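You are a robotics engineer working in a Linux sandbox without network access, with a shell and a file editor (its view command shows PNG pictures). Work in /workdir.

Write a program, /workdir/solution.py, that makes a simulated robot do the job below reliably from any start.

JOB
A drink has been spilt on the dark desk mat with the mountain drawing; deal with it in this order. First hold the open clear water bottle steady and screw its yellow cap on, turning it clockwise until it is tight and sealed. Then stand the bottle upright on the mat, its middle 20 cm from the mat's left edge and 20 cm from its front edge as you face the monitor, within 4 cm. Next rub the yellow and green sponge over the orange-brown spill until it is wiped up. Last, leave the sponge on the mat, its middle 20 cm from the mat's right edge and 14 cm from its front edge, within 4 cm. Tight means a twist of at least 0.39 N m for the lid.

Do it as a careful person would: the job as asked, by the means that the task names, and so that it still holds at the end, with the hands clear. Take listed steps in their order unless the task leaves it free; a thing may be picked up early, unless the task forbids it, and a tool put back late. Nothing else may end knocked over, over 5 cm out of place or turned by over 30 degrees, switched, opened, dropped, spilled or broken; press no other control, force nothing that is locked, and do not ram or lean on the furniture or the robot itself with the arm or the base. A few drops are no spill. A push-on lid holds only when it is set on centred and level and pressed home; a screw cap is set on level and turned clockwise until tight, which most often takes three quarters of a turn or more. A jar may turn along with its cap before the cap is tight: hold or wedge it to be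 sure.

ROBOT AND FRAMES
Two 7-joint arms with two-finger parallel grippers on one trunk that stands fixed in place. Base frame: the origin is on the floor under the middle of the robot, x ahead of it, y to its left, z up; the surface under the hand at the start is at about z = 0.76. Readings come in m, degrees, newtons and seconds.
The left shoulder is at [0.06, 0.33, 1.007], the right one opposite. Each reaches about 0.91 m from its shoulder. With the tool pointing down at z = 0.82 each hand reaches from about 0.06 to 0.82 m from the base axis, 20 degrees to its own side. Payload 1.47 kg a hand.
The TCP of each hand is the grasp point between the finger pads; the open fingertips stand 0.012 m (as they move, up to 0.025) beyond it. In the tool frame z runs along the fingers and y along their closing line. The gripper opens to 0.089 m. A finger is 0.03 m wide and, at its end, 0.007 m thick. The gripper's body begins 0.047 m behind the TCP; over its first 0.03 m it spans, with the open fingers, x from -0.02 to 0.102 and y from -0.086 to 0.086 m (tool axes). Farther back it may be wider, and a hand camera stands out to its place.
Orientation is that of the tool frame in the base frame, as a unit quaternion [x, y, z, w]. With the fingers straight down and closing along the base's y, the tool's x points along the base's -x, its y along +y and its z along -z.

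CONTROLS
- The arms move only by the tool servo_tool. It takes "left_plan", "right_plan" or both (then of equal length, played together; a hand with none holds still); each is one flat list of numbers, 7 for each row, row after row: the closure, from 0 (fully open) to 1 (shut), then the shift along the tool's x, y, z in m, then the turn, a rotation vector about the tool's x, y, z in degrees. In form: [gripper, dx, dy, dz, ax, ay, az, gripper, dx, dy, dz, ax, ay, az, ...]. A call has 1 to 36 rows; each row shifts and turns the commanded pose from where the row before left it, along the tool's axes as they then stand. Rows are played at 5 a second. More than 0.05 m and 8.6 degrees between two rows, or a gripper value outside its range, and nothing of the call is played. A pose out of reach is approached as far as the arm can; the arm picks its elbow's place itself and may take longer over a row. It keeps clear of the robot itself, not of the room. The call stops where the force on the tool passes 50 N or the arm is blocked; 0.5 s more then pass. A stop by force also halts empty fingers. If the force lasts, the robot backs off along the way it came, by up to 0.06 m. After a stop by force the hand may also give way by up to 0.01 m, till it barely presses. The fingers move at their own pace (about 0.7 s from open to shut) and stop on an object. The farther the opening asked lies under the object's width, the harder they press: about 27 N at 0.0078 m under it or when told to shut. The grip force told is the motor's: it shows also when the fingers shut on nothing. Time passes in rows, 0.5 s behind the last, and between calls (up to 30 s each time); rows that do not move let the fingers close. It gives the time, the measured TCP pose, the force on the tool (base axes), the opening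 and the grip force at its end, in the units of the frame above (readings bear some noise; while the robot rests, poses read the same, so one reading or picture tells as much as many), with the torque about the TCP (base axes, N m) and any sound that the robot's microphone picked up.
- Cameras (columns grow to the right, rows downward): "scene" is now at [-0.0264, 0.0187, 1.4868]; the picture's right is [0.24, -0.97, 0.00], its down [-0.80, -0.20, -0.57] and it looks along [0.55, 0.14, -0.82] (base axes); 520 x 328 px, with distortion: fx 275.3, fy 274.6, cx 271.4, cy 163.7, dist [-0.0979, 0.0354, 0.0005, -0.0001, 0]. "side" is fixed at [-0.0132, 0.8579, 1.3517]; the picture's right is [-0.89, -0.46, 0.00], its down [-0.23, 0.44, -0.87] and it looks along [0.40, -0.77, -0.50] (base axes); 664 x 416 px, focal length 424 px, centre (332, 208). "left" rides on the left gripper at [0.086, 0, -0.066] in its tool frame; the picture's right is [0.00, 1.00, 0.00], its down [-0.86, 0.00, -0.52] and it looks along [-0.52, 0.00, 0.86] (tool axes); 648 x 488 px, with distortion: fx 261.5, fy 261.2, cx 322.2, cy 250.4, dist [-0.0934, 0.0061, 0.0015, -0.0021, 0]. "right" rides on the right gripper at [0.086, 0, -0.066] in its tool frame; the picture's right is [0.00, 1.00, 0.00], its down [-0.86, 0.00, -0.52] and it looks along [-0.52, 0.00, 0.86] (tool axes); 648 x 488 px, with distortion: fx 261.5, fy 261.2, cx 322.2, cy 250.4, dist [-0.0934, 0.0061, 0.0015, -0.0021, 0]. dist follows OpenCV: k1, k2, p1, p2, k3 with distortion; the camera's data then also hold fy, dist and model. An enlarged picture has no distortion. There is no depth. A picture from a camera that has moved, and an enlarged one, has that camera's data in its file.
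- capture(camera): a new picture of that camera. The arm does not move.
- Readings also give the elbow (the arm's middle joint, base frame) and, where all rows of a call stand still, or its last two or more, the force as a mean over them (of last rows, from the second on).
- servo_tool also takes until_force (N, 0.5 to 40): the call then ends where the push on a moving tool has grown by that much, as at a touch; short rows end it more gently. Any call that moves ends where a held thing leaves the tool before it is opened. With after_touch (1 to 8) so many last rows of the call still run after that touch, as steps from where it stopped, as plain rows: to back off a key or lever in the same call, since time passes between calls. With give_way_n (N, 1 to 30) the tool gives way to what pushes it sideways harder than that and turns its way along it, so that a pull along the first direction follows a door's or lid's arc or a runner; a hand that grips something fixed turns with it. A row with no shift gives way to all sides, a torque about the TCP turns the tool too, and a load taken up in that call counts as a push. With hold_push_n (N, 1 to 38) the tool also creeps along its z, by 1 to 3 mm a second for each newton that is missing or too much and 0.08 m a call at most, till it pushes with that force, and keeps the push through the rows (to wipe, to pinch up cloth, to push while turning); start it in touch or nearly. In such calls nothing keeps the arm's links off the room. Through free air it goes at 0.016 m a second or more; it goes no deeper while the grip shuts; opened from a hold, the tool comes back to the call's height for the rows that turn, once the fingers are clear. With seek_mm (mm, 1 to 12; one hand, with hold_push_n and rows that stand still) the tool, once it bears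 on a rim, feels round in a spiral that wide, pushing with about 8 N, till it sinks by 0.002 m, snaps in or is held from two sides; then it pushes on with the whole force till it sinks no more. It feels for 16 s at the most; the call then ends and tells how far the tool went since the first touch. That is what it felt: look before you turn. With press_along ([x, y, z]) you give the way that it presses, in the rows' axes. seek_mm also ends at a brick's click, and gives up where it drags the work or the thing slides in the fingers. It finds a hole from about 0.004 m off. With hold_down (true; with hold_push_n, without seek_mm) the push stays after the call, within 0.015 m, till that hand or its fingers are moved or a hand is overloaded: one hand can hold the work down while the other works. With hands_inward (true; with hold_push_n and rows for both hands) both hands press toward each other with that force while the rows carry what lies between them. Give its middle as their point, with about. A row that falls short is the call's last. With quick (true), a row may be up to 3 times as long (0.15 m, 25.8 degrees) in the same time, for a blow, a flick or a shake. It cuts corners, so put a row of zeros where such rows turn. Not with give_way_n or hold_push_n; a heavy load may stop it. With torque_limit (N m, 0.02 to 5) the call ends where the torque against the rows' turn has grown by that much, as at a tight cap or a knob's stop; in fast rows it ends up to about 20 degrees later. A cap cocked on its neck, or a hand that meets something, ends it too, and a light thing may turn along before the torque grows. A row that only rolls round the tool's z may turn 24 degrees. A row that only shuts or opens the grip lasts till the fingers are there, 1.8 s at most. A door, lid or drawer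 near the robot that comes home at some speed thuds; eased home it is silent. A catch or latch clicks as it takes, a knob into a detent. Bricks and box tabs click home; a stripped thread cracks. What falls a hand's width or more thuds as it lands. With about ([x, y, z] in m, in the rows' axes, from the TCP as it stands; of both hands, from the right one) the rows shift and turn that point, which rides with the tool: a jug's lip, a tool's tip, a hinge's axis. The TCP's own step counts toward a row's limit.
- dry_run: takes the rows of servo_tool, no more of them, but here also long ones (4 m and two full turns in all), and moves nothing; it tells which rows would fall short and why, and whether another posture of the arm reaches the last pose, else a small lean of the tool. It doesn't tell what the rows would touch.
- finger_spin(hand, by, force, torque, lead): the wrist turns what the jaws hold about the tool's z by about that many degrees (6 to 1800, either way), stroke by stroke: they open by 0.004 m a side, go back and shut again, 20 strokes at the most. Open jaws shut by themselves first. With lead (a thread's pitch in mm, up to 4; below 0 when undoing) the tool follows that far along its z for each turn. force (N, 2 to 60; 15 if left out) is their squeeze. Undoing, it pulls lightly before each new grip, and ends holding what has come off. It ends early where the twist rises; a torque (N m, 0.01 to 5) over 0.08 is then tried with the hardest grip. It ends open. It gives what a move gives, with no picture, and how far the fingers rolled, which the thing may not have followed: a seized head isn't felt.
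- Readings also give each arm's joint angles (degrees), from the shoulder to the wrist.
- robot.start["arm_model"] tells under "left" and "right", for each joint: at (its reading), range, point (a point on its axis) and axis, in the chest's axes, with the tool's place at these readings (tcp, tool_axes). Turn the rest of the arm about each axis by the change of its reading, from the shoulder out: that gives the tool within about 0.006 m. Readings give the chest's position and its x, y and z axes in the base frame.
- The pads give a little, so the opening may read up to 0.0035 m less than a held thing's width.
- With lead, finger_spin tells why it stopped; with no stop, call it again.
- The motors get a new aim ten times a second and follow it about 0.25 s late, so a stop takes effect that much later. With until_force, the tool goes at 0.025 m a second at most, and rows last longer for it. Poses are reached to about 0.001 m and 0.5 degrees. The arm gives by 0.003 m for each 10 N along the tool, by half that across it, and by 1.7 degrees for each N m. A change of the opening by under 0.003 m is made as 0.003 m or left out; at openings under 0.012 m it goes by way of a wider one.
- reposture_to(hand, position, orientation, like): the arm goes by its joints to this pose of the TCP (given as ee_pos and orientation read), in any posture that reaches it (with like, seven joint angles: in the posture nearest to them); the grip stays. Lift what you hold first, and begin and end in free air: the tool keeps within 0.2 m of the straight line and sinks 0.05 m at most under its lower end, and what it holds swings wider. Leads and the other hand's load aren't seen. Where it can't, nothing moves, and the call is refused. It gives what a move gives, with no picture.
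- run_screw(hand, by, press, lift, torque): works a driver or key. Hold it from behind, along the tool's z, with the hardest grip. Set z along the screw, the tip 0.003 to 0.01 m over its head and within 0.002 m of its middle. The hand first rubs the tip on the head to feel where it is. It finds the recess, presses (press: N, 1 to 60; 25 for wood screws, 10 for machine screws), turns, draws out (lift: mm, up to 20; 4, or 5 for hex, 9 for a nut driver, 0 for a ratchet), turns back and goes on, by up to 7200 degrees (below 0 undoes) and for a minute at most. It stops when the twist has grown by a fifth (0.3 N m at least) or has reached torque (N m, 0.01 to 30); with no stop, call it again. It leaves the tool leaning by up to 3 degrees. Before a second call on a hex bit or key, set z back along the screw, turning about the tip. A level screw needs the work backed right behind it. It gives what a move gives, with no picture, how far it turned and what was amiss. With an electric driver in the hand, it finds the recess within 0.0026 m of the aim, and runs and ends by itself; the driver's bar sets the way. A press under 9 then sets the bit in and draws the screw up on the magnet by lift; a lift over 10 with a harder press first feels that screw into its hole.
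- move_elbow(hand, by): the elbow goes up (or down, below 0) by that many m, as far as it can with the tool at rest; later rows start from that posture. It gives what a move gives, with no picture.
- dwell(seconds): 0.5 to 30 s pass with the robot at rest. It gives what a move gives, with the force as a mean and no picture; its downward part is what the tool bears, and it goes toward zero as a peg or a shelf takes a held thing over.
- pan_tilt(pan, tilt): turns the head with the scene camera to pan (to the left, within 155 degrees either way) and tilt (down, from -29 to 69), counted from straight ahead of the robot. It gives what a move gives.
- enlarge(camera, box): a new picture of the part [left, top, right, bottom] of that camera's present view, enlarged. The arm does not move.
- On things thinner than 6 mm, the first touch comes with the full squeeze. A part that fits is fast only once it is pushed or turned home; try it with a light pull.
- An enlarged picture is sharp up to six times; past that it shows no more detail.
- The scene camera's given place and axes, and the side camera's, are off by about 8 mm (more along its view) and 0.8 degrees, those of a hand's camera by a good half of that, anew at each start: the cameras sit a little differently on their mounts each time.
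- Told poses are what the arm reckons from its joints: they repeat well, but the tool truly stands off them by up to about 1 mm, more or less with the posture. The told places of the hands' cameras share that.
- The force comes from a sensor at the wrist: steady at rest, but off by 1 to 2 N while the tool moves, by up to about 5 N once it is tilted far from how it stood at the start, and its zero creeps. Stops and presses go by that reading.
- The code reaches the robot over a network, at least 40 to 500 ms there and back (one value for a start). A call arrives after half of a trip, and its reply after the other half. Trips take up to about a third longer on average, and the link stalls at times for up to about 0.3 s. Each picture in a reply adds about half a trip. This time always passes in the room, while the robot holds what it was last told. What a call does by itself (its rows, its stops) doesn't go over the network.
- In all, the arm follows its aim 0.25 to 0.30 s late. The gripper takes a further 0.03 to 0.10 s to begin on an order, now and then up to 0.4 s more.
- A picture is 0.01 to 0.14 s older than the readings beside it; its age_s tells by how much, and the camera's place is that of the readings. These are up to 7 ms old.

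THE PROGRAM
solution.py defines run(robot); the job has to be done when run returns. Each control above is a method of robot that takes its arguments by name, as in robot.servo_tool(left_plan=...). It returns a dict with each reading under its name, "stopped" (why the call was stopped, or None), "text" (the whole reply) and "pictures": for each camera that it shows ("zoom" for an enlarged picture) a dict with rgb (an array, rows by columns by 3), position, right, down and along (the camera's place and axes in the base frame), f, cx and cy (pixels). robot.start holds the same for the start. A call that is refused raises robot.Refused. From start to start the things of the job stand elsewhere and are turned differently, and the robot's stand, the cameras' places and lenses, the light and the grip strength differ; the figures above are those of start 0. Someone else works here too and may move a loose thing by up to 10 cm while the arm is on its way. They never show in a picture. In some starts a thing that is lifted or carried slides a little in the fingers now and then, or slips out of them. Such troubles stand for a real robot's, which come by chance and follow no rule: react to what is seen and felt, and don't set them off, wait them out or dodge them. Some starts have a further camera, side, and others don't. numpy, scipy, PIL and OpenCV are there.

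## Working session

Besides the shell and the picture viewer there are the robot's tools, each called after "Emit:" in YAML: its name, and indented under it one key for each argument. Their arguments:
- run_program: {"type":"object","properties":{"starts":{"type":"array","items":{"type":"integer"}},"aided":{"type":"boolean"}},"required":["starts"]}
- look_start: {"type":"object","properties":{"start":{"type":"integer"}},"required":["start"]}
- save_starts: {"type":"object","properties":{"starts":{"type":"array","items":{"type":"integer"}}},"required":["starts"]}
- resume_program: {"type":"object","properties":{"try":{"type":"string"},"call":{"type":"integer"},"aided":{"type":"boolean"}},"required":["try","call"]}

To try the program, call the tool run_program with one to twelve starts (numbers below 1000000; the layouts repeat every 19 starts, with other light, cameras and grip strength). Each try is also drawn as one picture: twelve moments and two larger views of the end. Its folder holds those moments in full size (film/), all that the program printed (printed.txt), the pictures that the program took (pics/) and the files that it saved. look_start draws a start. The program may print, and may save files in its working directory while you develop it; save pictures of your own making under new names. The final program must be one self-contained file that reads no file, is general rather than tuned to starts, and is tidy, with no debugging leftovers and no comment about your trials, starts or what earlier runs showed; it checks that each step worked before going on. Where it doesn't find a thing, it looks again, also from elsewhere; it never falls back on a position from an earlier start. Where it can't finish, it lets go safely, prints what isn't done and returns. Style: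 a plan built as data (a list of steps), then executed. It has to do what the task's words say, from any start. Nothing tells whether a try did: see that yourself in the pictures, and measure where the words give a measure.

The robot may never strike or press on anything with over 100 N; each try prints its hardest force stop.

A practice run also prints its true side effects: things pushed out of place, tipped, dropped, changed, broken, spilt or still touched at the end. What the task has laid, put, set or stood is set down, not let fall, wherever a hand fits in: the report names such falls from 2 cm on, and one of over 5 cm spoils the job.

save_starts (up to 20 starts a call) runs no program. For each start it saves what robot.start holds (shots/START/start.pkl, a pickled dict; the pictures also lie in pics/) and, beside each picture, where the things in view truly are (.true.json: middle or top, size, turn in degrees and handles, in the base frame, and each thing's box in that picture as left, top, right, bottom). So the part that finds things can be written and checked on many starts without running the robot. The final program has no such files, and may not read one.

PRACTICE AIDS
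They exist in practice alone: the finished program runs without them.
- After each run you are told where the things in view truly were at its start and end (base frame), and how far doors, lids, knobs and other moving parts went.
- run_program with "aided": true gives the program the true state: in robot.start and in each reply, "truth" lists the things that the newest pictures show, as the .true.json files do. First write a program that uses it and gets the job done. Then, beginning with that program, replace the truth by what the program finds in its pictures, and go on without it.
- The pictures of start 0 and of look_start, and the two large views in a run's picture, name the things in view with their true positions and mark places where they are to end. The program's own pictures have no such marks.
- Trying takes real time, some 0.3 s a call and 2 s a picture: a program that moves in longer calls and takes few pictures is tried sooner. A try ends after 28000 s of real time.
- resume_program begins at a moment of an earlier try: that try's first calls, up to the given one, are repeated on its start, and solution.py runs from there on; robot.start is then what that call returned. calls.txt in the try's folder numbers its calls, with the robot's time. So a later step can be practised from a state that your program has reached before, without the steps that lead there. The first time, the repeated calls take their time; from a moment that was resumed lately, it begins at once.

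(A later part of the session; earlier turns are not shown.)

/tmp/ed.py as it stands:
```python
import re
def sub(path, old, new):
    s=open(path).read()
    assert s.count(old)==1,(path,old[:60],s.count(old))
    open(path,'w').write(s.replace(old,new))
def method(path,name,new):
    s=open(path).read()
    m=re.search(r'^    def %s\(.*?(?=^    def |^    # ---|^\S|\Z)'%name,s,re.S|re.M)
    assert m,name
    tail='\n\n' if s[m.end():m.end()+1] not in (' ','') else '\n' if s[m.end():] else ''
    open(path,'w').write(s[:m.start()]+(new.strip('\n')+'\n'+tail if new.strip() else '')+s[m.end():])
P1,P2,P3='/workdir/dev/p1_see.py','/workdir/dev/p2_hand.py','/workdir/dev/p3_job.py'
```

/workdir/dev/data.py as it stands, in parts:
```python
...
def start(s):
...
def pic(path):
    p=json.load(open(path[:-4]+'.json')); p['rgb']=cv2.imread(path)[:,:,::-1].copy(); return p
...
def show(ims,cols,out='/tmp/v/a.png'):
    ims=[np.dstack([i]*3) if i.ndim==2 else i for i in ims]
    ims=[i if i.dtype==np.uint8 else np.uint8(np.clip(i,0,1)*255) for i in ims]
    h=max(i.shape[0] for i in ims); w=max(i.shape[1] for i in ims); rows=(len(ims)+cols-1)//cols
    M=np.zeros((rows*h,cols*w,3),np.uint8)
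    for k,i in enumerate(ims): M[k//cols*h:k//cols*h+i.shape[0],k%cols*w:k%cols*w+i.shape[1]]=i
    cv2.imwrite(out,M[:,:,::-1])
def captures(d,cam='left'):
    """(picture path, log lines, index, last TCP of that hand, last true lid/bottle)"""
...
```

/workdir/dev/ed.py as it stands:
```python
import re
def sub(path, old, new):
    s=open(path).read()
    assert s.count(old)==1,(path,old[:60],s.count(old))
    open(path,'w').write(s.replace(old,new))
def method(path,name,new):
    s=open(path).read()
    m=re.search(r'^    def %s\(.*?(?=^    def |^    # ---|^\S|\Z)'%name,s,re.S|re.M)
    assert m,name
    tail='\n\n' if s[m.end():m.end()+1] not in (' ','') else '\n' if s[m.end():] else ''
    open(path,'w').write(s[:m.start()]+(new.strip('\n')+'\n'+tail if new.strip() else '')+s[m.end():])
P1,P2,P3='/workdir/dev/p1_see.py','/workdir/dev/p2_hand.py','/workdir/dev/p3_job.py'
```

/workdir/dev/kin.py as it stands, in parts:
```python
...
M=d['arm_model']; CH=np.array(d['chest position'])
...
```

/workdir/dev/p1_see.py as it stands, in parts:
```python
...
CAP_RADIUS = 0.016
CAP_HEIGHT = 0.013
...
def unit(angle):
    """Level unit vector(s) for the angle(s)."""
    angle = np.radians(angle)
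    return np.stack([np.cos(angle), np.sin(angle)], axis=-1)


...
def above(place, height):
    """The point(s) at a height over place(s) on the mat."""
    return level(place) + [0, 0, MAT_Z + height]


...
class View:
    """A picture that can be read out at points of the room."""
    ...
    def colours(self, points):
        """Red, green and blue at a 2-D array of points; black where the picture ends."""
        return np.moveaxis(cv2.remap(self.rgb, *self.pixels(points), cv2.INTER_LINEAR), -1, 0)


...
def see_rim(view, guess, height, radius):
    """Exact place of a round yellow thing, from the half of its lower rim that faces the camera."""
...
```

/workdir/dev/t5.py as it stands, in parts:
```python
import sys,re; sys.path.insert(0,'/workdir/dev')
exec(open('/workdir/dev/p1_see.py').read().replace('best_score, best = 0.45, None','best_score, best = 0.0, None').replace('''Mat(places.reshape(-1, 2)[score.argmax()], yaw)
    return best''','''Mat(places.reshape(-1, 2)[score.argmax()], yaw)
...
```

```bash
cd /workdir/dev && sed -n 331,800p p3_job.py
```

```text
        return abs(self.left.width - 2 * CAP_RADIUS) < 0.003

    def cap_in_hand(self, guess, doubts):
        """Where the camera sees the held cap, in the tool's axes."""
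        left = self.left
        view = left.look()
        for doubt in doubts:
            seen = see_held_cap(view, left.position + left.axes.apply(guess), doubt)
            if seen is not None and self.has_cap():
                return left.axes.inv().apply(seen - left.position)
        return None

    def carry_cap(self, wrist):
        """Bring the cap over the neck and see how it has slid; False if it is lost or has slid too far."""
        left = self.left
        before = self.cap_in_hand(self.held_cap, (0.014, 0.02))
        if (before is None or not left.move(above(self.cap, OVER_NECK))
                or not left.move(above(self.bottle, OVER_NECK), left.yaw_at(self.bottle, wrist))):
            return False
        after = self.cap_in_hand(before, (0.004, 0.012))
        if after is None:
            return False
        if length(after - before) > 0.003:
            self.held_cap += (after - before) * [1, 0, 1]
        return abs(self.held_cap[0]) < 0.011 and abs(self.held_cap[2] - CAP_DROP) < 0.0055

    def seat_cap(self):
        """Lower the held cap onto the neck; False if it stays up on the rim."""
        left = self.left
        seat = above(self.bottle, SEAT_HEIGHT) - left.axes.apply(self.held_cap)
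        if not left.move(seat + [0, 0, 0.016], speed=0.03):
            return False
        left.move(seat - [0, 0, 0.006], speed=0.008, until_force=3)
        if left.position[2] > seat[2] + 0.002:
            left.play([left.row()] * 2, hold_push_n=6, seek_mm=5)
        self.capped = abs(left.position[2] - seat[2]) < 0.0035 and self.has_cap()
        return self.capped

    def let_go_of_cap(self):
        """Leave the cap on the neck, or set it back where it was taken from, and raise the left hand."""
        left = self.left
        if self.held_cap is None:
            return
        if not self.capped and left.width > CAP_HEIGHT / 2:
            if length(left.position[:2] - self.cap) > 0.02:
                left.rise(OVER_NECK)
                left.move(above(self.cap, OVER_NECK))
            if length(left.position[:2] - self.cap) < 0.02:
                left.move(above(self.cap, min(CAP_DROP + 0.025, left.height)))
                left.move(above(self.cap, TIP_REACH), speed=0.012, until_force=3)
        left.grip(CAP_OPENING, steps=4)
        self.held_cap = None
        left.rise(OVER_NECK)

    def set_cap_on(self):
        """Fetch the cap and set it level on the neck of the held bottle."""
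        wrist = WRIST_WOUND
        for _ in range(8):
            if self.capped:
                return
            if self.cap is None:
                self.cap = self.search("cap", self.left, see_cap)
            self.make_room()
            self.calibrate_on_neck(wrist - 180, wrist)
            if self.sight_cap(wrist):
                if not self.pinch_cap():
                    wrist = WRIST_WOUND - (WRIST_WOUND - wrist + 45) % 135
                elif self.carry_cap(wrist) and self.seat_cap():
                    return
            self.let_go_of_cap()
            self.left.rise(OVER_NECK)
            self.cap = None
        raise Trouble("the cap does not get onto the neck")

    def take_cap_on_neck(self):
        """Have the left hand hold the seated cap squarely, taking it anew if it does not."""
        left = self.left
        if self.held_cap is None or length(above(self.bottle, SEAT_HEIGHT + CAP_DROP) - left.position) > 0.003:
            self.let_go_of_cap()
            self.hold_bottle()
            left.go(above(self.bottle, OVER_NECK), left.yaw_at(self.bottle, WRIST_WOUND))
            left.move(above(self.bottle, SEAT_HEIGHT + CAP_DROP), speed=0.02, until_force=3)
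            if not self.close_on_cap(self.bottle):
                self.capped, self.cap = False, None
                raise Trouble("the cap has left the neck")

    def tighten_cap(self):
        """Turn the cap down briskly while it runs free, then in small steps until it is tight."""
        left = self.left
        self.set_cap_on()
        self.take_cap_on_neck()
        left.play([left.row()] * 3, hold_push_n=4)
        rest, top = left.torque[2], left.height
        twists = [0.0]
        while len(twists) < 18 and twists[-1] < AIMED_TWIST:
            if left.joints[6] < WRIST_END + 8:
                left.grip(CAP_OPENING)
                left.roll(-150, 15)
                left.grip(0.0, steps=4)
            if twists[-1] < 0.08:
                if len(twists) > 5:
                    break
                left.roll(min(left.joints[6] - WRIST_END - 4, 200), 6, hold_push_n=4, torque_limit=0.12)
            left.roll(3.5, 2, rest=2)
            twists.append(left.torque[2] - rest)
        if max(twists) < TIGHT_TWIST or top - left.height < 0.0012:
            self.unscrew_cap()
            raise Trouble("the cap does not run down its thread and get tight")
        self.let_go_of_cap()
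        self.sight_neck()

    def unscrew_cap(self):
        """Turn the cap back and, if it comes free, lift it off."""
        left = self.left
        left.roll(left.joints[6] - WRIST_WOUND - 15, 6, hold_push_n=1)
        self.capped = not left.move(above(left.position, OVER_NECK), speed=0.01, until_force=4)

    def stand_bottle(self):
        """Stand the bottle at its place and take both hands away."""
        self.carry_bottle(self.mat.place(BOTTLE_GOAL))
        self.let_go_of_bottle()
        if length(self.sight_neck() - self.mat.place(BOTTLE_GOAL)) > GOAL_TOLERANCE:
            raise Trouble("the bottle does not stand at its place")
        self.park(self.left)

    # ------------------------------------------------------------ the sponge

    def point_down(self, yaw):
        """Have the right hand point down with that yaw, high over the mat and well off the monitor."""
        right = self.right
        place = right.shoulder + [0.31, 0.15]
        wrist = right.wrist_at(self.sponge.middle, yaw)
        like = (right.outward(place), -15, 0, 115, 0, 85, wrist)
        right.rise(HIGH - 0.05)
        right.reposture(above(place, HIGH - 0.03), right.yaw_at(self.sponge.middle, wrist), 90.0, like)

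    def sponge_yaw(self):
        """The yaw along the sponge that keeps the camera on the robot's side."""
        return wrap(2 * (self.sponge.yaw - self.mat.yaw + 15)) / 2 + self.mat.yaw - 15

    def shelf_gap(self):
        """The gap between the shelf and the open hand around the sponge."""
        corners = np.array([[x, y] for x, y in SPONGE_HAND_OUTLINE for y in (y, -y)])
        return SHELF_FRONT - self.mat.local(self.sponge.middle + corners @ turned(self.sponge_yaw()).T)[:, 0].max()

    def over_sponge(self, height):
        """The point at that height from which the right hand's fingers aim at the sponge."""
        back = np.tan(np.radians(self.right.lean)) * (height - SPONGE_GRIP_HEIGHT)
        return above(self.sponge.middle - [back, 0], height)

    def draw_sponge_out(self):
        """Bring the leaning hand away from the shelf, with the sponge if it has it, and straighten it."""
        right = self.right
        right.move(right.position + [-0.06, 0, 0.008], speed=0.04)
        self.let_go_of_sponge()
        right.rise(0.25)
        right.lean = 0.0

    def take_sponge(self):
        """Take the sponge from above, across its width."""
        right = self.right
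        for _ in range(7):
            if self.sponge_squeeze:
                return
            if right.pitch < 80 or abs(wrap(self.sponge_yaw() - right.yaw)) > 25:
                self.point_down(self.sponge_yaw())
            right.rise(0.25)
            self.sponge = self.search("sponge", right, see_sponge)
            turn = wrap(2 * (self.sponge.yaw - right.yaw)) / 2
            if abs(turn) < 30:
                right.grip(SPONGE_OPENING)
                if self.shelf_gap() < 0.005:
                    right.lean = np.clip(-700 * self.shelf_gap(), 10, 22)
                right.go(self.over_sponge(0.25), right.yaw + turn)
                self.pinch_sponge()
                if right.lean:
                    self.draw_sponge_out()
        if not self.sponge_squeeze:
            raise Trouble("the right hand gets no hold of the sponge")

    def pinch_sponge(self):
        """Go down around the sponge, looking again on the way, and squeeze it if it is still there."""
        right = self.right
        for height in (0.16, SPONGE_HEIGHT + 0.06, SPONGE_HEIGHT + 0.035, SPONGE_GRIP_HEIGHT):
            yaw = right.yaw + wrap(2 * (self.sponge.yaw - right.yaw)) / 2
            right.move(self.over_sponge(height), yaw, speed=0.025, until_force=3)
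            seen = see_sponge(right.look(), self.sponge.middle, 0.1)
            if right.height > height + 0.007 or seen is None or length(seen.middle - self.sponge.middle) > 0.02:
                return
            self.sponge = seen
        right.grip(SPONGE_SIZE[1], steps=3, rise=0.001)
        right.grip(SPONGE_SQUEEZED, steps=4, rise=0.003)
        if right.squeeze > 4:
            self.sponge_squeeze = float(right.squeeze)
        else:
            right.grip(SPONGE_OPENING, steps=4)

    def has_sponge(self):
        return self.right.squeeze > 0.55 * self.sponge_squeeze

    def easy_yaw(self, place):
        """A yaw at place that leaves the right wrist about as it is, but off its stops."""
        return self.right.yaw_at(place, np.clip(self.right.joints[6], -140, 140))

    def bring_sponge(self, place, yaw):
        """Carry the sponge low to place and set it on the mat; False if it has slipped."""
        right = self.right
        for point in (right.position[:2], place):
            if not right.move(above(point, SPONGE_CARRY_HEIGHT), yaw if point is place else None, speed=0.1):
                return False
        right.move(above(place, SPONGE_GRIP_HEIGHT), speed=0.015, until_force=3)
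        return self.has_sponge() and right.position[2] < MAT_Z + SPONGE_CARRY_HEIGHT - 0.003

    def let_go_of_sponge(self):
        right = self.right
        if self.sponge_squeeze:
            right.move(above(right.position, SPONGE_GRIP_HEIGHT + 0.004), speed=0.015, until_force=3)
            right.grip(FULL_OPENING, steps=6)
            self.sponge, self.sponge_squeeze = Sponge(right.position[:2], right.yaw), 0.0
            right.rise(0.25)

    def rub(self, margin):
        """Rub to and fro over the whole spill, along the fingers' closing line; False if the sponge slips."""
        right = self.right
        yaw = self.easy_yaw(self.spill.mean(axis=0))
        spill = self.spill @ turned(yaw)
        low, high = spill.min(axis=0) - margin, spill.max(axis=0) + margin
        first, last = low[0] + SPONGE_SIZE[0] / 2, high[0] - SPONGE_SIZE[0] / 2
        step = (high[1] - low[1]) / 6
        strokes = ([right.row((0, step, 0))] * 6 + [right.row((0, -step, 0))] * 6) * 6
        for lane in np.linspace(first, last, int(abs(last - first) / 0.055) + 2):
            if not (self.bring_sponge(turned(yaw) @ [lane, low[1]], yaw)
                    and right.play([right.row((0, 0, 0.001))] * 3, hold_push_n=WIPE_PUSH)
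                    and right.play(strokes, hold_push_n=WIPE_PUSH)):
                return False
        return self.has_sponge()

    def spill_is_gone(self):
        low, high = self.spill.min(axis=0), self.spill.max(axis=0)
        places = grid((low + high) / 2, (high - low) / 2 + 0.028, 0.001)
        return (see_film(self.link.look_closely("scene", above(places, 0)), places) < 0.00003
                or see_film(self.link.look_closely("left", above(places, 0)), places) < 0.00003)

    def wipe_spill(self):
        """Rub the sponge over the spill until no trace of it is to be seen."""
        self.point_down(self.sponge_yaw())
        spill = see_spill(self.right.look(), self.mat)
        if spill is not None:
            self.spill = np.vstack([self.spill, spill])
        aside = self.mat.place(SPONGE_GOAL)
        for attempt in range(10):
            self.take_sponge()
            if not (self.rub(0.025 + 0.001 * attempt) and self.bring_sponge(aside, self.easy_yaw(aside))):
                self.let_go_of_sponge()
            elif self.spill_is_gone():
                return
        raise Trouble("a trace of the spill stays on the mat")

    def leave_sponge(self):
        """Set the sponge down at its place and take the hand away."""
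        goal = self.mat.place(SPONGE_GOAL)
        for _ in range(5):
            self.take_sponge()
            if length(self.right.position[:2] - goal) > 0.005:
                self.bring_sponge(goal, self.easy_yaw(goal))
            self.let_go_of_sponge()
            self.sponge = self.search("sponge", self.right, see_sponge)
            if length(self.sponge.middle - goal) < GOAL_TOLERANCE:
                self.park(self.right)
                return
        raise Trouble("the sponge does not lie at its place")

    # ------------------------------------------------------------ ending

    def check_places(self):
        """With both hands away, see that bottle and sponge are still at their places, or put them back."""
        self.bottle = self.search("bottle", self.left, self.see_neck)
        if length(self.bottle - self.mat.place(BOTTLE_GOAL)) > GOAL_TOLERANCE:
            self.stand_bottle()
            self.point_down(self.sponge_yaw())
        self.sponge = self.search("sponge", self.right, see_sponge)
        if length(self.sponge.middle - self.mat.place(SPONGE_GOAL)) > GOAL_TOLERANCE:
            self.leave_sponge()

    def let_go(self):
        """Set down whatever is held and take both hands up from the mat."""
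        for release in (self.let_go_of_cap, lambda: self.left.rise(HIGH),
                        self.let_go_of_bottle, self.let_go_of_sponge, lambda: self.right.rise(0.25)):
            try:
                release()
            except Trouble as trouble:
                print(f"While letting go: {trouble}.")
        self.right.lean = 0.0


PLAN = [
    ("find the mat and the things on it", Job.survey),
    ("hold the bottle steady", Job.hold_bottle),
    ("set the cap on the bottle", Job.set_cap_on),
    ("screw the cap tight", Job.tighten_cap),
    ("stand the bottle at its place", Job.stand_bottle),
    ("wipe up the spill", Job.wipe_spill),
    ("leave the sponge at its place", Job.leave_sponge),
    ("check that all has stayed in place", Job.check_places),
]


def carry_out(job, name, step):
    """Try a step a few times, letting go of everything after each failure."""
    for _ in range(3):
        try:
            step(job)
            print(f"Done: {name}.")
            return True
        except Trouble as trouble:
            print(f"Could not {name}: {trouble}.")
            job.let_go()
    return False


def run(robot):
    job = Job(robot)
    for index, (name, step) in enumerate(PLAN):
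        if not carry_out(job, name, step):
            print(f"Not done: {'; '.join(name for name, _ in PLAN[index:])}.")
            return
```

```bash
cd /workdir/dev && python3 - <<'E'
exec(open('ed.py').read())
sub(P1,"best_score, best = 0.45, None","best_score, best = 0.3, None")
E
ls /workdir/runs | tail -30; ls /workdir/runs/010_start67 /workdir/runs/010_start67/pics | head -80; sed -n 75,175p /workdir/runs/010_start67/log.txt | cut -c1-260
```

```text
005_start1
007_start7
008_start10
008_start15
008_start3
008_start4
009_start11
009_start12
009_start13
009_start14
009_start16
009_start2
009_start29
009_start34
009_start5
009_start6
009_start8
009_start9
010_start29
010_start55
010_start56
010_start57
010_start58
010_start59
010_start60
010_start61
010_start64
010_start66
010_start67
010_start72
/workdir/runs/010_start67:
calls.txt
film
film.png
log.txt
pics
printed.txt
solution.py

/workdir/runs/010_start67/pics:
000_left.json
000_left.png
000_right.json
000_right.png
000_scene.json
000_scene.png
000_side.json
000_side.png
007_right.json
007_right.png
008_left.json
008_left.png
009_scene.json
009_scene.png
010_right.json
010_right.png
011_right.json
011_right.png
012_left.json
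012_left.png
013_left.json
013_left.png
022_left.json
022_left.png
024_left.json
024_left.png
028_left.json
028_left.png
030_left.json
030_left.png
033_left.json
033_left.png
035_left.json
035_left.png
037_left.json
037_left.png
042_left.json
042_left.png
045_left.json
045_left.png
048_left.json
048_left.png
056_left.json
056_left.png
060_left.json
060_left.png
063_left.json
063_left.png
066_left.json
066_left.png
070_left.json
070_left.png
077_left.json
077_left.png
081_left.json
081_left.png
093_left.json
093_left.png
096_left.json
096_left.png
098_left.json
098_left.png
102_left.json
102_left.png
109_left.json
109_left.png
112_left.json
112_left.png
125_left.json
125_left.png
    #31 servo {'until_force': 2.5} R t=38.9 p=[0.5564,0.114,0.8739] F=[0.1,-0.4,0.2] Tz=0.04 w=0.0888/0.1 q=[-1,38,44,106,123,16,20]
    > sight_neck
      #32 captu {'camera': 'left'}
      = see_ring [0.5565 0.1182]
      = see_rim [0.5592 0.1187]
    = sight_neck [0.5575 0.1167]
  = approach_bottle True
  > close_on_bottle
    #33 servo  R t=42.2 p=[0.5568,0.1141,0.8746] F=[1.9,-0.6,-0.1] Tz=-0.02 w=0.0607/8.2 q=[0,38,44,106,124,16,19]
    #34 servo  R t=43.4 p=[0.5566,0.114,0.8747] F=[0.8,-0.6,0.2] Tz=0.01 w=0.0596/23.4 q=[0,37,43,106,124,17,18] <wat ([0.558,0.118,0.87],0,50.0)>
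> set_cap_on
  > make_room
    > hold_bottle
    > suits_screwing
    = suits_screwing True
  > calibrate_on_neck
    > sight_neck
      #35 servo  L t=47.0 p=[0.557,0.1161,1.0216] F=[-0.1,0.3,-0.2] Tz=0.01 w=0.0499/0.1 q=[39,13,-18,92,4,76,-38]
      #36 captu {'camera': 'left'}
      = see_ring [0.5565 0.1169]
      = see_rim [0.5547 0.1193]
    = sight_neck [0.557 0.118]
    > sight_neck
      #37 servo  L t=52.9 p=[0.5575,0.1183,1.0213] F=[-0.4,-0.1,-0.1] Tz=0.01 w=0.0499/0.0 q=[57,15,-40,93,10,75,138] <wat ([0.558,0.117,0.87],0,50.0)>
      #38 captu {'camera': 'left'}
      = see_ring [0.5584 0.1182]
      = see_rim [0.5596 0.1166]
    = sight_neck [0.5574 0.1179]
  > sight_cap
    #39 servo  L t=54.9 p=[0.3998,0.1556,1.0222] F=[-0.2,0.2,-0.4] Tz=0.01 w=0.0499/0.1 q=[64,-22,-31,126,-12,73,156] <wat ([0.558,0.118,0.87],0,50.0)>
    #40 servo  L t=57.7 p=[0.4,0.1562,0.823] F=[-0.4,-0.3,-0.3] Tz=0.01 w=0.0499/0.0 q=[64,-2,-37,146,-3,36,147] <wat ([0.558,0.117,0.87],0,50.0)>
    #41 captu {'camera': 'left'}
    = see_cap [0.4012 0.1487]
    = see_rim [0.4015 0.1491]
  = sight_cap True
  > pinch_cap
    #42 servo  L t=59.0 p=[0.3994,0.15,0.804] F=[-0.1,0.1,0.1] Tz=0.02 w=0.0499/0.2 q=[64,2,-36,146,2,32,144]
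    #43 servo {'until_force': 3} L t=61.4 p=[0.3991,0.1505,0.7856] F=[-0.3,0.0,0.7] Tz=0.0 w=0.0499/0.0 q=[64,5,-35,147,6,28,141] !! stopped in row 9 (left hand): TOUCH
    #44 servo  L t=62.4 p=[0.3991,0.1502,0.788] F=[-0.1,-0.2,-0.1] Tz=0.0 w=0.0499/0.1 q=[64,5,-36,146,6,30,142]
    > close_on_cap
      #45 servo  L t=64.4 p=[0.3991,0.1502,0.788] F=[0.0,0.0,-0.1] Tz=0.0 w=0.0313/2.6 q=[64,5,-36,146,6,30,142]
      #46 servo  L t=65.7 p=[0.3991,0.1502,0.788] F=[-0.1,-0.2,-0.1] Tz=0.0 w=0.0313/26.1 q=[64,5,-36,146,6,30,142] <lid ([0.4,0.15,0.77],1,-90.0)>
    = close_on_cap True
  = pinch_cap True
  > carry_cap
    > cap_in_hand
      #47 captu {'camera': 'left'}
      = see_held_cap [0.4028 0.1453 0.7583]
    = cap_in_hand [-0.0061  0.001   0.0297]
    #48 servo  L t=68.4 p=[0.3984,0.1518,1.0219] F=[-0.1,0.2,0.1] Tz=0.02 w=0.0/16.1 q=[61,-22,-29,126,-10,73,155] !! heard: thud | stopped in row 9 (left hand): the held thing left the tool <lid ([0.37,0.217,0.77],179,135.0)>
  = carry_cap False
  > let_go_of_cap
    #49 servo  L t=71.0 p=[0.3984,0.1514,1.022] F=[-0.3,0.0,0.0] Tz=0.0 w=0.0499/0.1 q=[61,-22,-29,126,-11,73,155] <lid ([0.37,0.217,0.77],180,135.0)>
  > search
    #50 captu {'camera': 'left'}
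    = see_cap [0.3773 0.2175]
  = search [0.3773 0.2175]
  > make_room
    > hold_bottle
    > suits_screwing
    = suits_screwing True
  > calibrate_on_neck
    > sight_neck
      #51 servo  L t=76.7 p=[0.5572,0.118,1.0219] F=[-0.2,0.0,0.0] Tz=0.02 w=0.0499/0.1 q=[60,16,-43,92,12,76,-43]
      #52 captu {'camera': 'left'}
      = see_ring [0.5562 0.117 ]
      = see_rim [0.5545 0.1189]
    = sight_neck [0.557  0.1175]
    > sight_neck
      #53 servo  L t=82.5 p=[0.5574,0.1184,1.022] F=[0.3,0.0,-0.1] Tz=0.01 w=0.0499/0.0 q=[81,30,-75,92,29,81,126]
      #54 captu {'camera': 'left'}
      = see_ring [0.5584 0.1189]
      = see_rim [0.5596 0.1169]
    = sight_neck [0.5572 0.1182]
  > sight_cap
    #55 servo  L t=84.8 p=[0.3767,0.2178,1.022] F=[-0.1,-0.2,-0.2] Tz=0.01 w=0.0499/0.1 q=[139,44,-135,132,30,83,116] <wat ([0.557,0.118,0.87],0,50.0)>
    #56 servo  L t=87.6 p=[0.3772,0.2165,0.8237] F=[-0.2,0.0,0.1] Tz=0.01 w=0.0499/0.0 q=[130,29,-108,152,41,46,114] <wat ([0.558,0.117,0.87],0,50.0)>
    #57 captu {'camera': 'left'}
    = see_cap [0.3731 0.214 ]
    = see_rim [0.3729 0.2146]
  = sight_cap True
  > pinch_cap
    #58 servo  L t=89.0 p=[0.37,0.2156,0.8035] F=[0.0,0.1,0.1] Tz=0.02 w=0.0499/0.0 q=[128,27,-102,154,43,40,114]
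    #59 servo {'until_force': 3} L t=91.5 p=[0.3712,0.2158,0.7856] F=[-0.6,0.0,0.7] Tz=0.01 w=0.0499/0.1 q=[122,24,-95,154,43,36,115] !! stopped in row 10 (left hand): TOUCH <wat ([0.557,0.117,0.87],0,50.0)>
    #60 servo  L t=92.5 p=[0.3696,0.216,0.7882] F=[-0.4,-0.1,-0.3] Tz=0.03 w=0.0499/0.1 q=[123,24,-97,155,44,37,114] <wat ([0.558,0.117,0.87],0,50.0)>
    > close_on_cap
      #61 servo  L t=94.5 p=[0.3696,0.216,0.7882] F=[-0.6,0.0,0.0] Tz=0.02 w=0.0315/3.4 q=[123,24,-97,155,44,37,114] <lid ([0.369,0.216,0.77],180,135.0)>
      #62 servo  L t=95.8 p=[0.3696,0.216,0.7882] F=[-0.5,0.0,-0.2] Tz=0.02 w=0.0315/26.2 q=[123,24,-97,155,44,37,114]
    = close_on_cap True
  = pinch_cap True
  > carry_cap
    > cap_in_hand
      #63 captu {'camera': 'left'}
      = see_held_cap [0.3739 0.2113 0.759 ]
    = cap_in_hand [-0.0062  0.0009  0.0292]
    #64 servo  L t=98.3 p=[0.3694,0.2146,1.0228] F=[-0.3,0.1,-0.3] Tz=0.01 w=0.0315/26.3 q=[140,45,-136,133,30,84,117] <lid ([0.369,0.215,1.004],180,135.0)>
    #65 servo  L t=100.9 p=[0.5575,0.1179,1.0217] F=[-0.5,0.2,0.4] Tz=0.01 w=0.0315/26.4 q=[78,27,-70,91,26,80,127] <lid ([0.557,0.118,1.004],180,131.0)>
    > cap_in_hand
      #66 captu {'camera': 'left'} <lid ([0.558,0.118,1.004],180,131.0)>
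      = see_held_cap [0.5619 0.1122 0.9916]
    = cap_in_hand [-0.0072  0.0009  0.0301]
```

```bash
cd /workdir; sed -n 40,75p runs/010_start67/calls.txt | cut -c1-160; cat dev/kin.py
```

```text
40 57.7 s servo_tool
41 57.8 s capture
42 59.0 s servo_tool
43 61.4 s servo_tool
44 62.4 s servo_tool
45 64.4 s servo_tool
46 65.7 s servo_tool
47 65.8 s capture
48 68.4 s servo_tool
49 71.0 s servo_tool
50 71.0 s capture
51 76.7 s servo_tool
52 76.7 s capture
53 82.5 s servo_tool
54 82.6 s capture
55 84.8 s servo_tool
56 87.6 s servo_tool
57 87.6 s capture
58 89.0 s servo_tool
59 91.5 s servo_tool
60 92.5 s servo_tool
61 94.5 s servo_tool
62 95.8 s servo_tool
63 95.9 s capture
64 98.3 s servo_tool
65 100.9 s servo_tool
66 101.0 s capture
67 102.2 s servo_tool
68 104.5 s servo_tool
69 121.7 s servo_tool
70 122.7 s servo_tool
71 125.0 s servo_tool
72 127.2 s servo_tool
73 130.4 s servo_tool
74 132.4 s servo_tool
75 134.8 s servo_tool
import pickle,numpy as np
from scipy.spatial.transform import Rotation as Rot
d=pickle.load(open('/workdir/shots/0/start.pkl','rb'))
M=d['arm_model']; CH=np.array(d['chest position'])
def fk(h,q):
    m=M[h]; R=np.eye(3); t=np.zeros(3); pts=[]; axs=[]
    for i in range(7):
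        p=R@np.array(m['point'][i])+t; a=R@np.array(m['axis'][i]); a/=np.linalg.norm(a)
        pts.append(p+CH); axs.append(a)
        Q=Rot.from_rotvec(a*np.radians(q[i]-m['at'][i])).as_matrix()
        R=Q@R; t=Q@(t-p)+p
    return R@np.array(m['tcp'])+t+CH, R@np.array(m['tool_axes']).T, np.array(pts), np.array(axs)
def ik(h,p,R,q):
    q=np.array(q,float); rg=np.array(M[h]['range'])
    for it in range(100):
        P,Q,pts,axs=fk(h,q)
        e=np.r_[p-P,Rot.from_matrix(R@Q.T).as_rotvec()*0.3]
        if np.linalg.norm(e)<1e-5: break
        J=np.vstack([np.cross(axs,P-pts).T,axs.T*0.3])
        dq=J.T@np.linalg.solve(J@J.T+1e-4*np.eye(6),e)
        dq=np.degrees(dq); dq*=min(1,10/np.abs(dq).max())
        q=np.clip(q+dq,rg[:,0],rg[:,1])
    return q,np.linalg.norm(e)
DOWN=np.diag([-1.,1,-1])
def tool(yaw,pitch=90):
    return Rot.from_euler('z',yaw,degrees=True).as_matrix()@Rot.from_euler('y',pitch-90,degrees=True).as_matrix()@DOWN
def track(h,q,p,R,n=20):
    P,Q,_,_=fk(h,q); rv=Rot.from_matrix(R@Q.T).as_rotvec()
    for s in np.linspace(0,1,n)[1:]:
        q,e=ik(h,P+(np.array(p)-P)*s,Rot.from_rotvec(rv*s).as_matrix()@Q,q)
    return q,e
if __name__=='__main__':
    np.set_printoptions(precision=3,suppress=True,linewidth=200)
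    for b in [(0.305,0.114),(0.406,0.071),(0.456,0.03),(0.583,0.101),(0.433,0.185),(0.31,-0.01),(0.51,0.3),(0.41,0.3)]:
        for pitch in (20,30):
            yaw=np.degrees(np.arctan2(b[1]+0.33,b[0]-0.06))
            R=tool(yaw,pitch); u=np.array([np.cos(np.radians(yaw)),np.sin(np.radians(yaw)),0])
            q=M['right']['at']
            for back in (0.1,0):
                q,e=track('right',q,np.array([*b,0.87])-back*u,R)
                pts=fk('right',q)[2]
                print(b,pitch,back,round(yaw),q.round(0),round(e,4),'elbow',pts[3],'wrist',pts[5])
```

```bash
cd /workdir/dev && python3 - <<'E'
from data import *
d='/workdir/runs/010_start67/pics/'
ims=[]
for f in ['042_left','045_left','048_left','056_left','060_left','063_left','066_left','070_left']:
    p=pic(d+f+'.png'); im=p['rgb'][130:400,170:480]; im=cv2.resize(im,None,fx=1.2,fy=1.2); cv2.putText(im,f,(3,14),0,0.5,(0,255,0),1); ims.append(im); print(f,p['position'])
show(ims,4)
E
```

```text
042_left [0.6013, 0.0437, 1.0881]
045_left [0.5104, 0.1929, 1.0883]
048_left [0.3588, 0.234, 0.8904]
056_left [0.3577, 0.228, 0.8558]
060_left [0.3568, 0.2294, 1.0889]
063_left [0.6023, 0.0463, 1.0891]
066_left [0.5102, 0.1933, 1.089]
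070_left [0.3262, 0.289, 0.8908]
```

View /tmp/v/a.png

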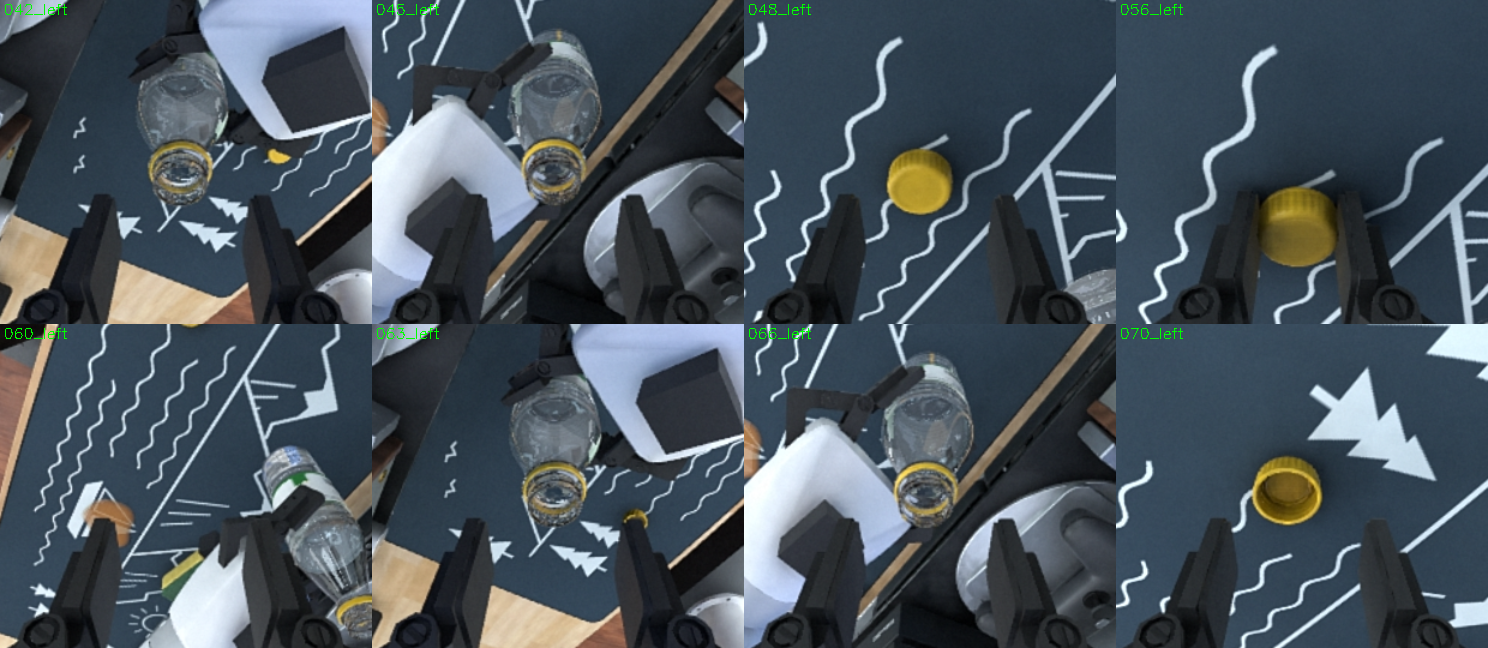

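```bash
cd /workdir/dev && cat > t6.py <<'E'
from data import *
import re,sys
exec(open('p1_see.py').read())
for d in sorted(glob.glob('/workdir/runs/009_*')+glob.glob('/workdir/runs/010_*')):
    out=[]
    for f,L,i,p,T in captures(d):
        if p is not None and abs(p[2]-0.823)<0.003 and 'see_rim' in L[i+2] and 'None' not in L[i+2]:
            v=View(pic(f)); g=np.array([float(x) for x in re.findall(r'-?\d+\.\d*',L[i+2])])
            c=see_rim(v,g,0,CAP_RADIUS)
            if c is None: out.append(None); continue
            rays=unit(np.arange(0,360,10))
            rad=np.arange(0.001,0.0165,0.0005)
            r,gr,b=v.colours(above(c+rad[:,None,None]*rays,CAP_HEIGHT))
            rim=np.median(r[rad>0.0125].max(0)); ins=r[rad<0.0125]
            out.append((round(float(np.percentile(ins,15)/rim),2),round(float(np.median(ins)/rim),2),T.get('lid',[0,0])[1]))
    print(d[-11:],out[:8])
E
python3 t6.py; python3 - <<'E'
import sys; sys.path.insert(0,'/workdir/dev')
from data import *
from kin import *
print(np.array(M['left']['range']).T)
for s in range(19):
    d,T=start(s); print(s,T['mat'],np.array(T['water bottle']['centre'][:2])-T['mat'],np.array(T['sponge']['centre'][:2])-T['mat'])
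d,T=start(0)
for k,t in T.items():
    if k!='mat':
        c=np.array(t.get('centre',t.get('top'))); 
        if c[1]-T['mat'][1]>0.2: print(k,c[:2]-T['mat'],c[2],t.get('size'))
E
```

```text
009_start11 [(1.19, 1.23, 0)]
009_start12 [(0.96, 0.98, 0)]
009_start13 [(0.94, 0.96, 0)]
009_start14 [(0.99, 1.01, 0)]
009_start16 [(1.0, 1.02, 0)]
/009_start2 [(0.98, 0.99, 0)]
009_start29 [(0.92, 0.94, 0), (0.9, 0.93, 0), (0.91, 0.93, 0), (0.91, 0.93, 0)]
009_start34 [(0.97, 0.98, 0)]
/009_start5 [(0.95, 0.96, 0)]
/009_start6 [(1.08, 1.1, 0)]
/009_start8 [(0.95, 0.96, 0)]
/009_start9 [(0.98, 1.0, 0)]
010_start29 [(0.91, 0.93, 0)]
010_start55 [(1.02, 1.05, 0)]
010_start56 [(0.96, 0.98, 0)]
010_start57 [(0.99, 1.01, 0)]
010_start58 [(0.94, 0.97, 0)]
010_start59 [(0.98, 1.0, 0)]
010_start60 [(1.06, 1.09, 0)]
010_start61 [(1.05, 1.07, 0)]
010_start64 [(0.94, 0.96, 0)]
010_start66 [(1.04, 1.06, 0)]
010_start67 [(1.01, 1.03, 0), (0.39, 0.5, 180), (0.37, 0.49, 180), (0.39, 0.5, 180), (0.37, 0.5, 180), (0.35, 0.46, 180), (0.38, 0.49, 180), (0.39, 0.51, 180)]
010_start72 [(0.93, 0.95, 0)]
[[-175. -116. -175.   -3. -175.  -95. -175.]
 [ 175.  118.  175.  181.  175.  178.  175.]]
0 [0.4105 0.045 ] [0.0935 0.111 ] [ 0.0825 -0.039 ]
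1 [ 0.4105 -0.055 ] [0.0975 0.126 ] [-0.0625 -0.179 ]
2 [0.5105 0.045 ] [-0.1055  0.071 ] [ 0.0875 -0.12  ]
3 [0.4105 0.045 ] [0.0225 0.14  ] [ 0.0185 -0.275 ]
4 [ 0.5105 -0.005 ] [-0.1045  0.076 ] [-0.1345 -0.213 ]
5 [ 0.5105 -0.005 ] [0.0725 0.106 ] [-0.1475 -0.17  ]
6 [ 0.5105 -0.005 ] [0.0195 0.107 ] [ 0.0375 -0.213 ]
7 [ 0.4605 -0.005 ] [0.0135 0.151 ] [-0.0575 -0.168 ]
8 [ 0.4605 -0.005 ] [0.0955 0.076 ] [-0.0905 -0.243 ]
9 [ 0.4605 -0.005 ] [0.0935 0.047 ] [-0.1675 -0.088 ]
10 [ 0.4605 -0.005 ] [0.0975 0.122 ] [ 0.0935 -0.095 ]
11 [ 0.5105 -0.005 ] [0.0715 0.088 ] [-0.1575 -0.225 ]
12 [ 0.5105 -0.005 ] [0.0245 0.081 ] [-0.1425 -0.195 ]
13 [ 0.4605 -0.005 ] [-0.0215  0.064 ] [-0.0495 -0.282 ]
14 [ 0.4105 -0.055 ] [0.0455 0.085 ] [-0.0465 -0.258 ]
15 [0.4105 0.045 ] [-0.1055  0.069 ] [ 0.0665 -0.131 ]
16 [ 0.4105 -0.005 ] [0.0885 0.059 ] [-0.0325 -0.176 ]
17 [ 0.4105 -0.005 ] [0.0545 0.051 ] [-0.1165 -0.245 ]
18 [ 0.4605 -0.005 ] [0.0095 0.163 ] [-0.0255 -0.18  ]
amplifier volume knob [0.1805 0.287 ] 0.902 None
amplifier valve [0.2595 0.251 ] 0.966 [0.033, 0.033, 0.071]
```

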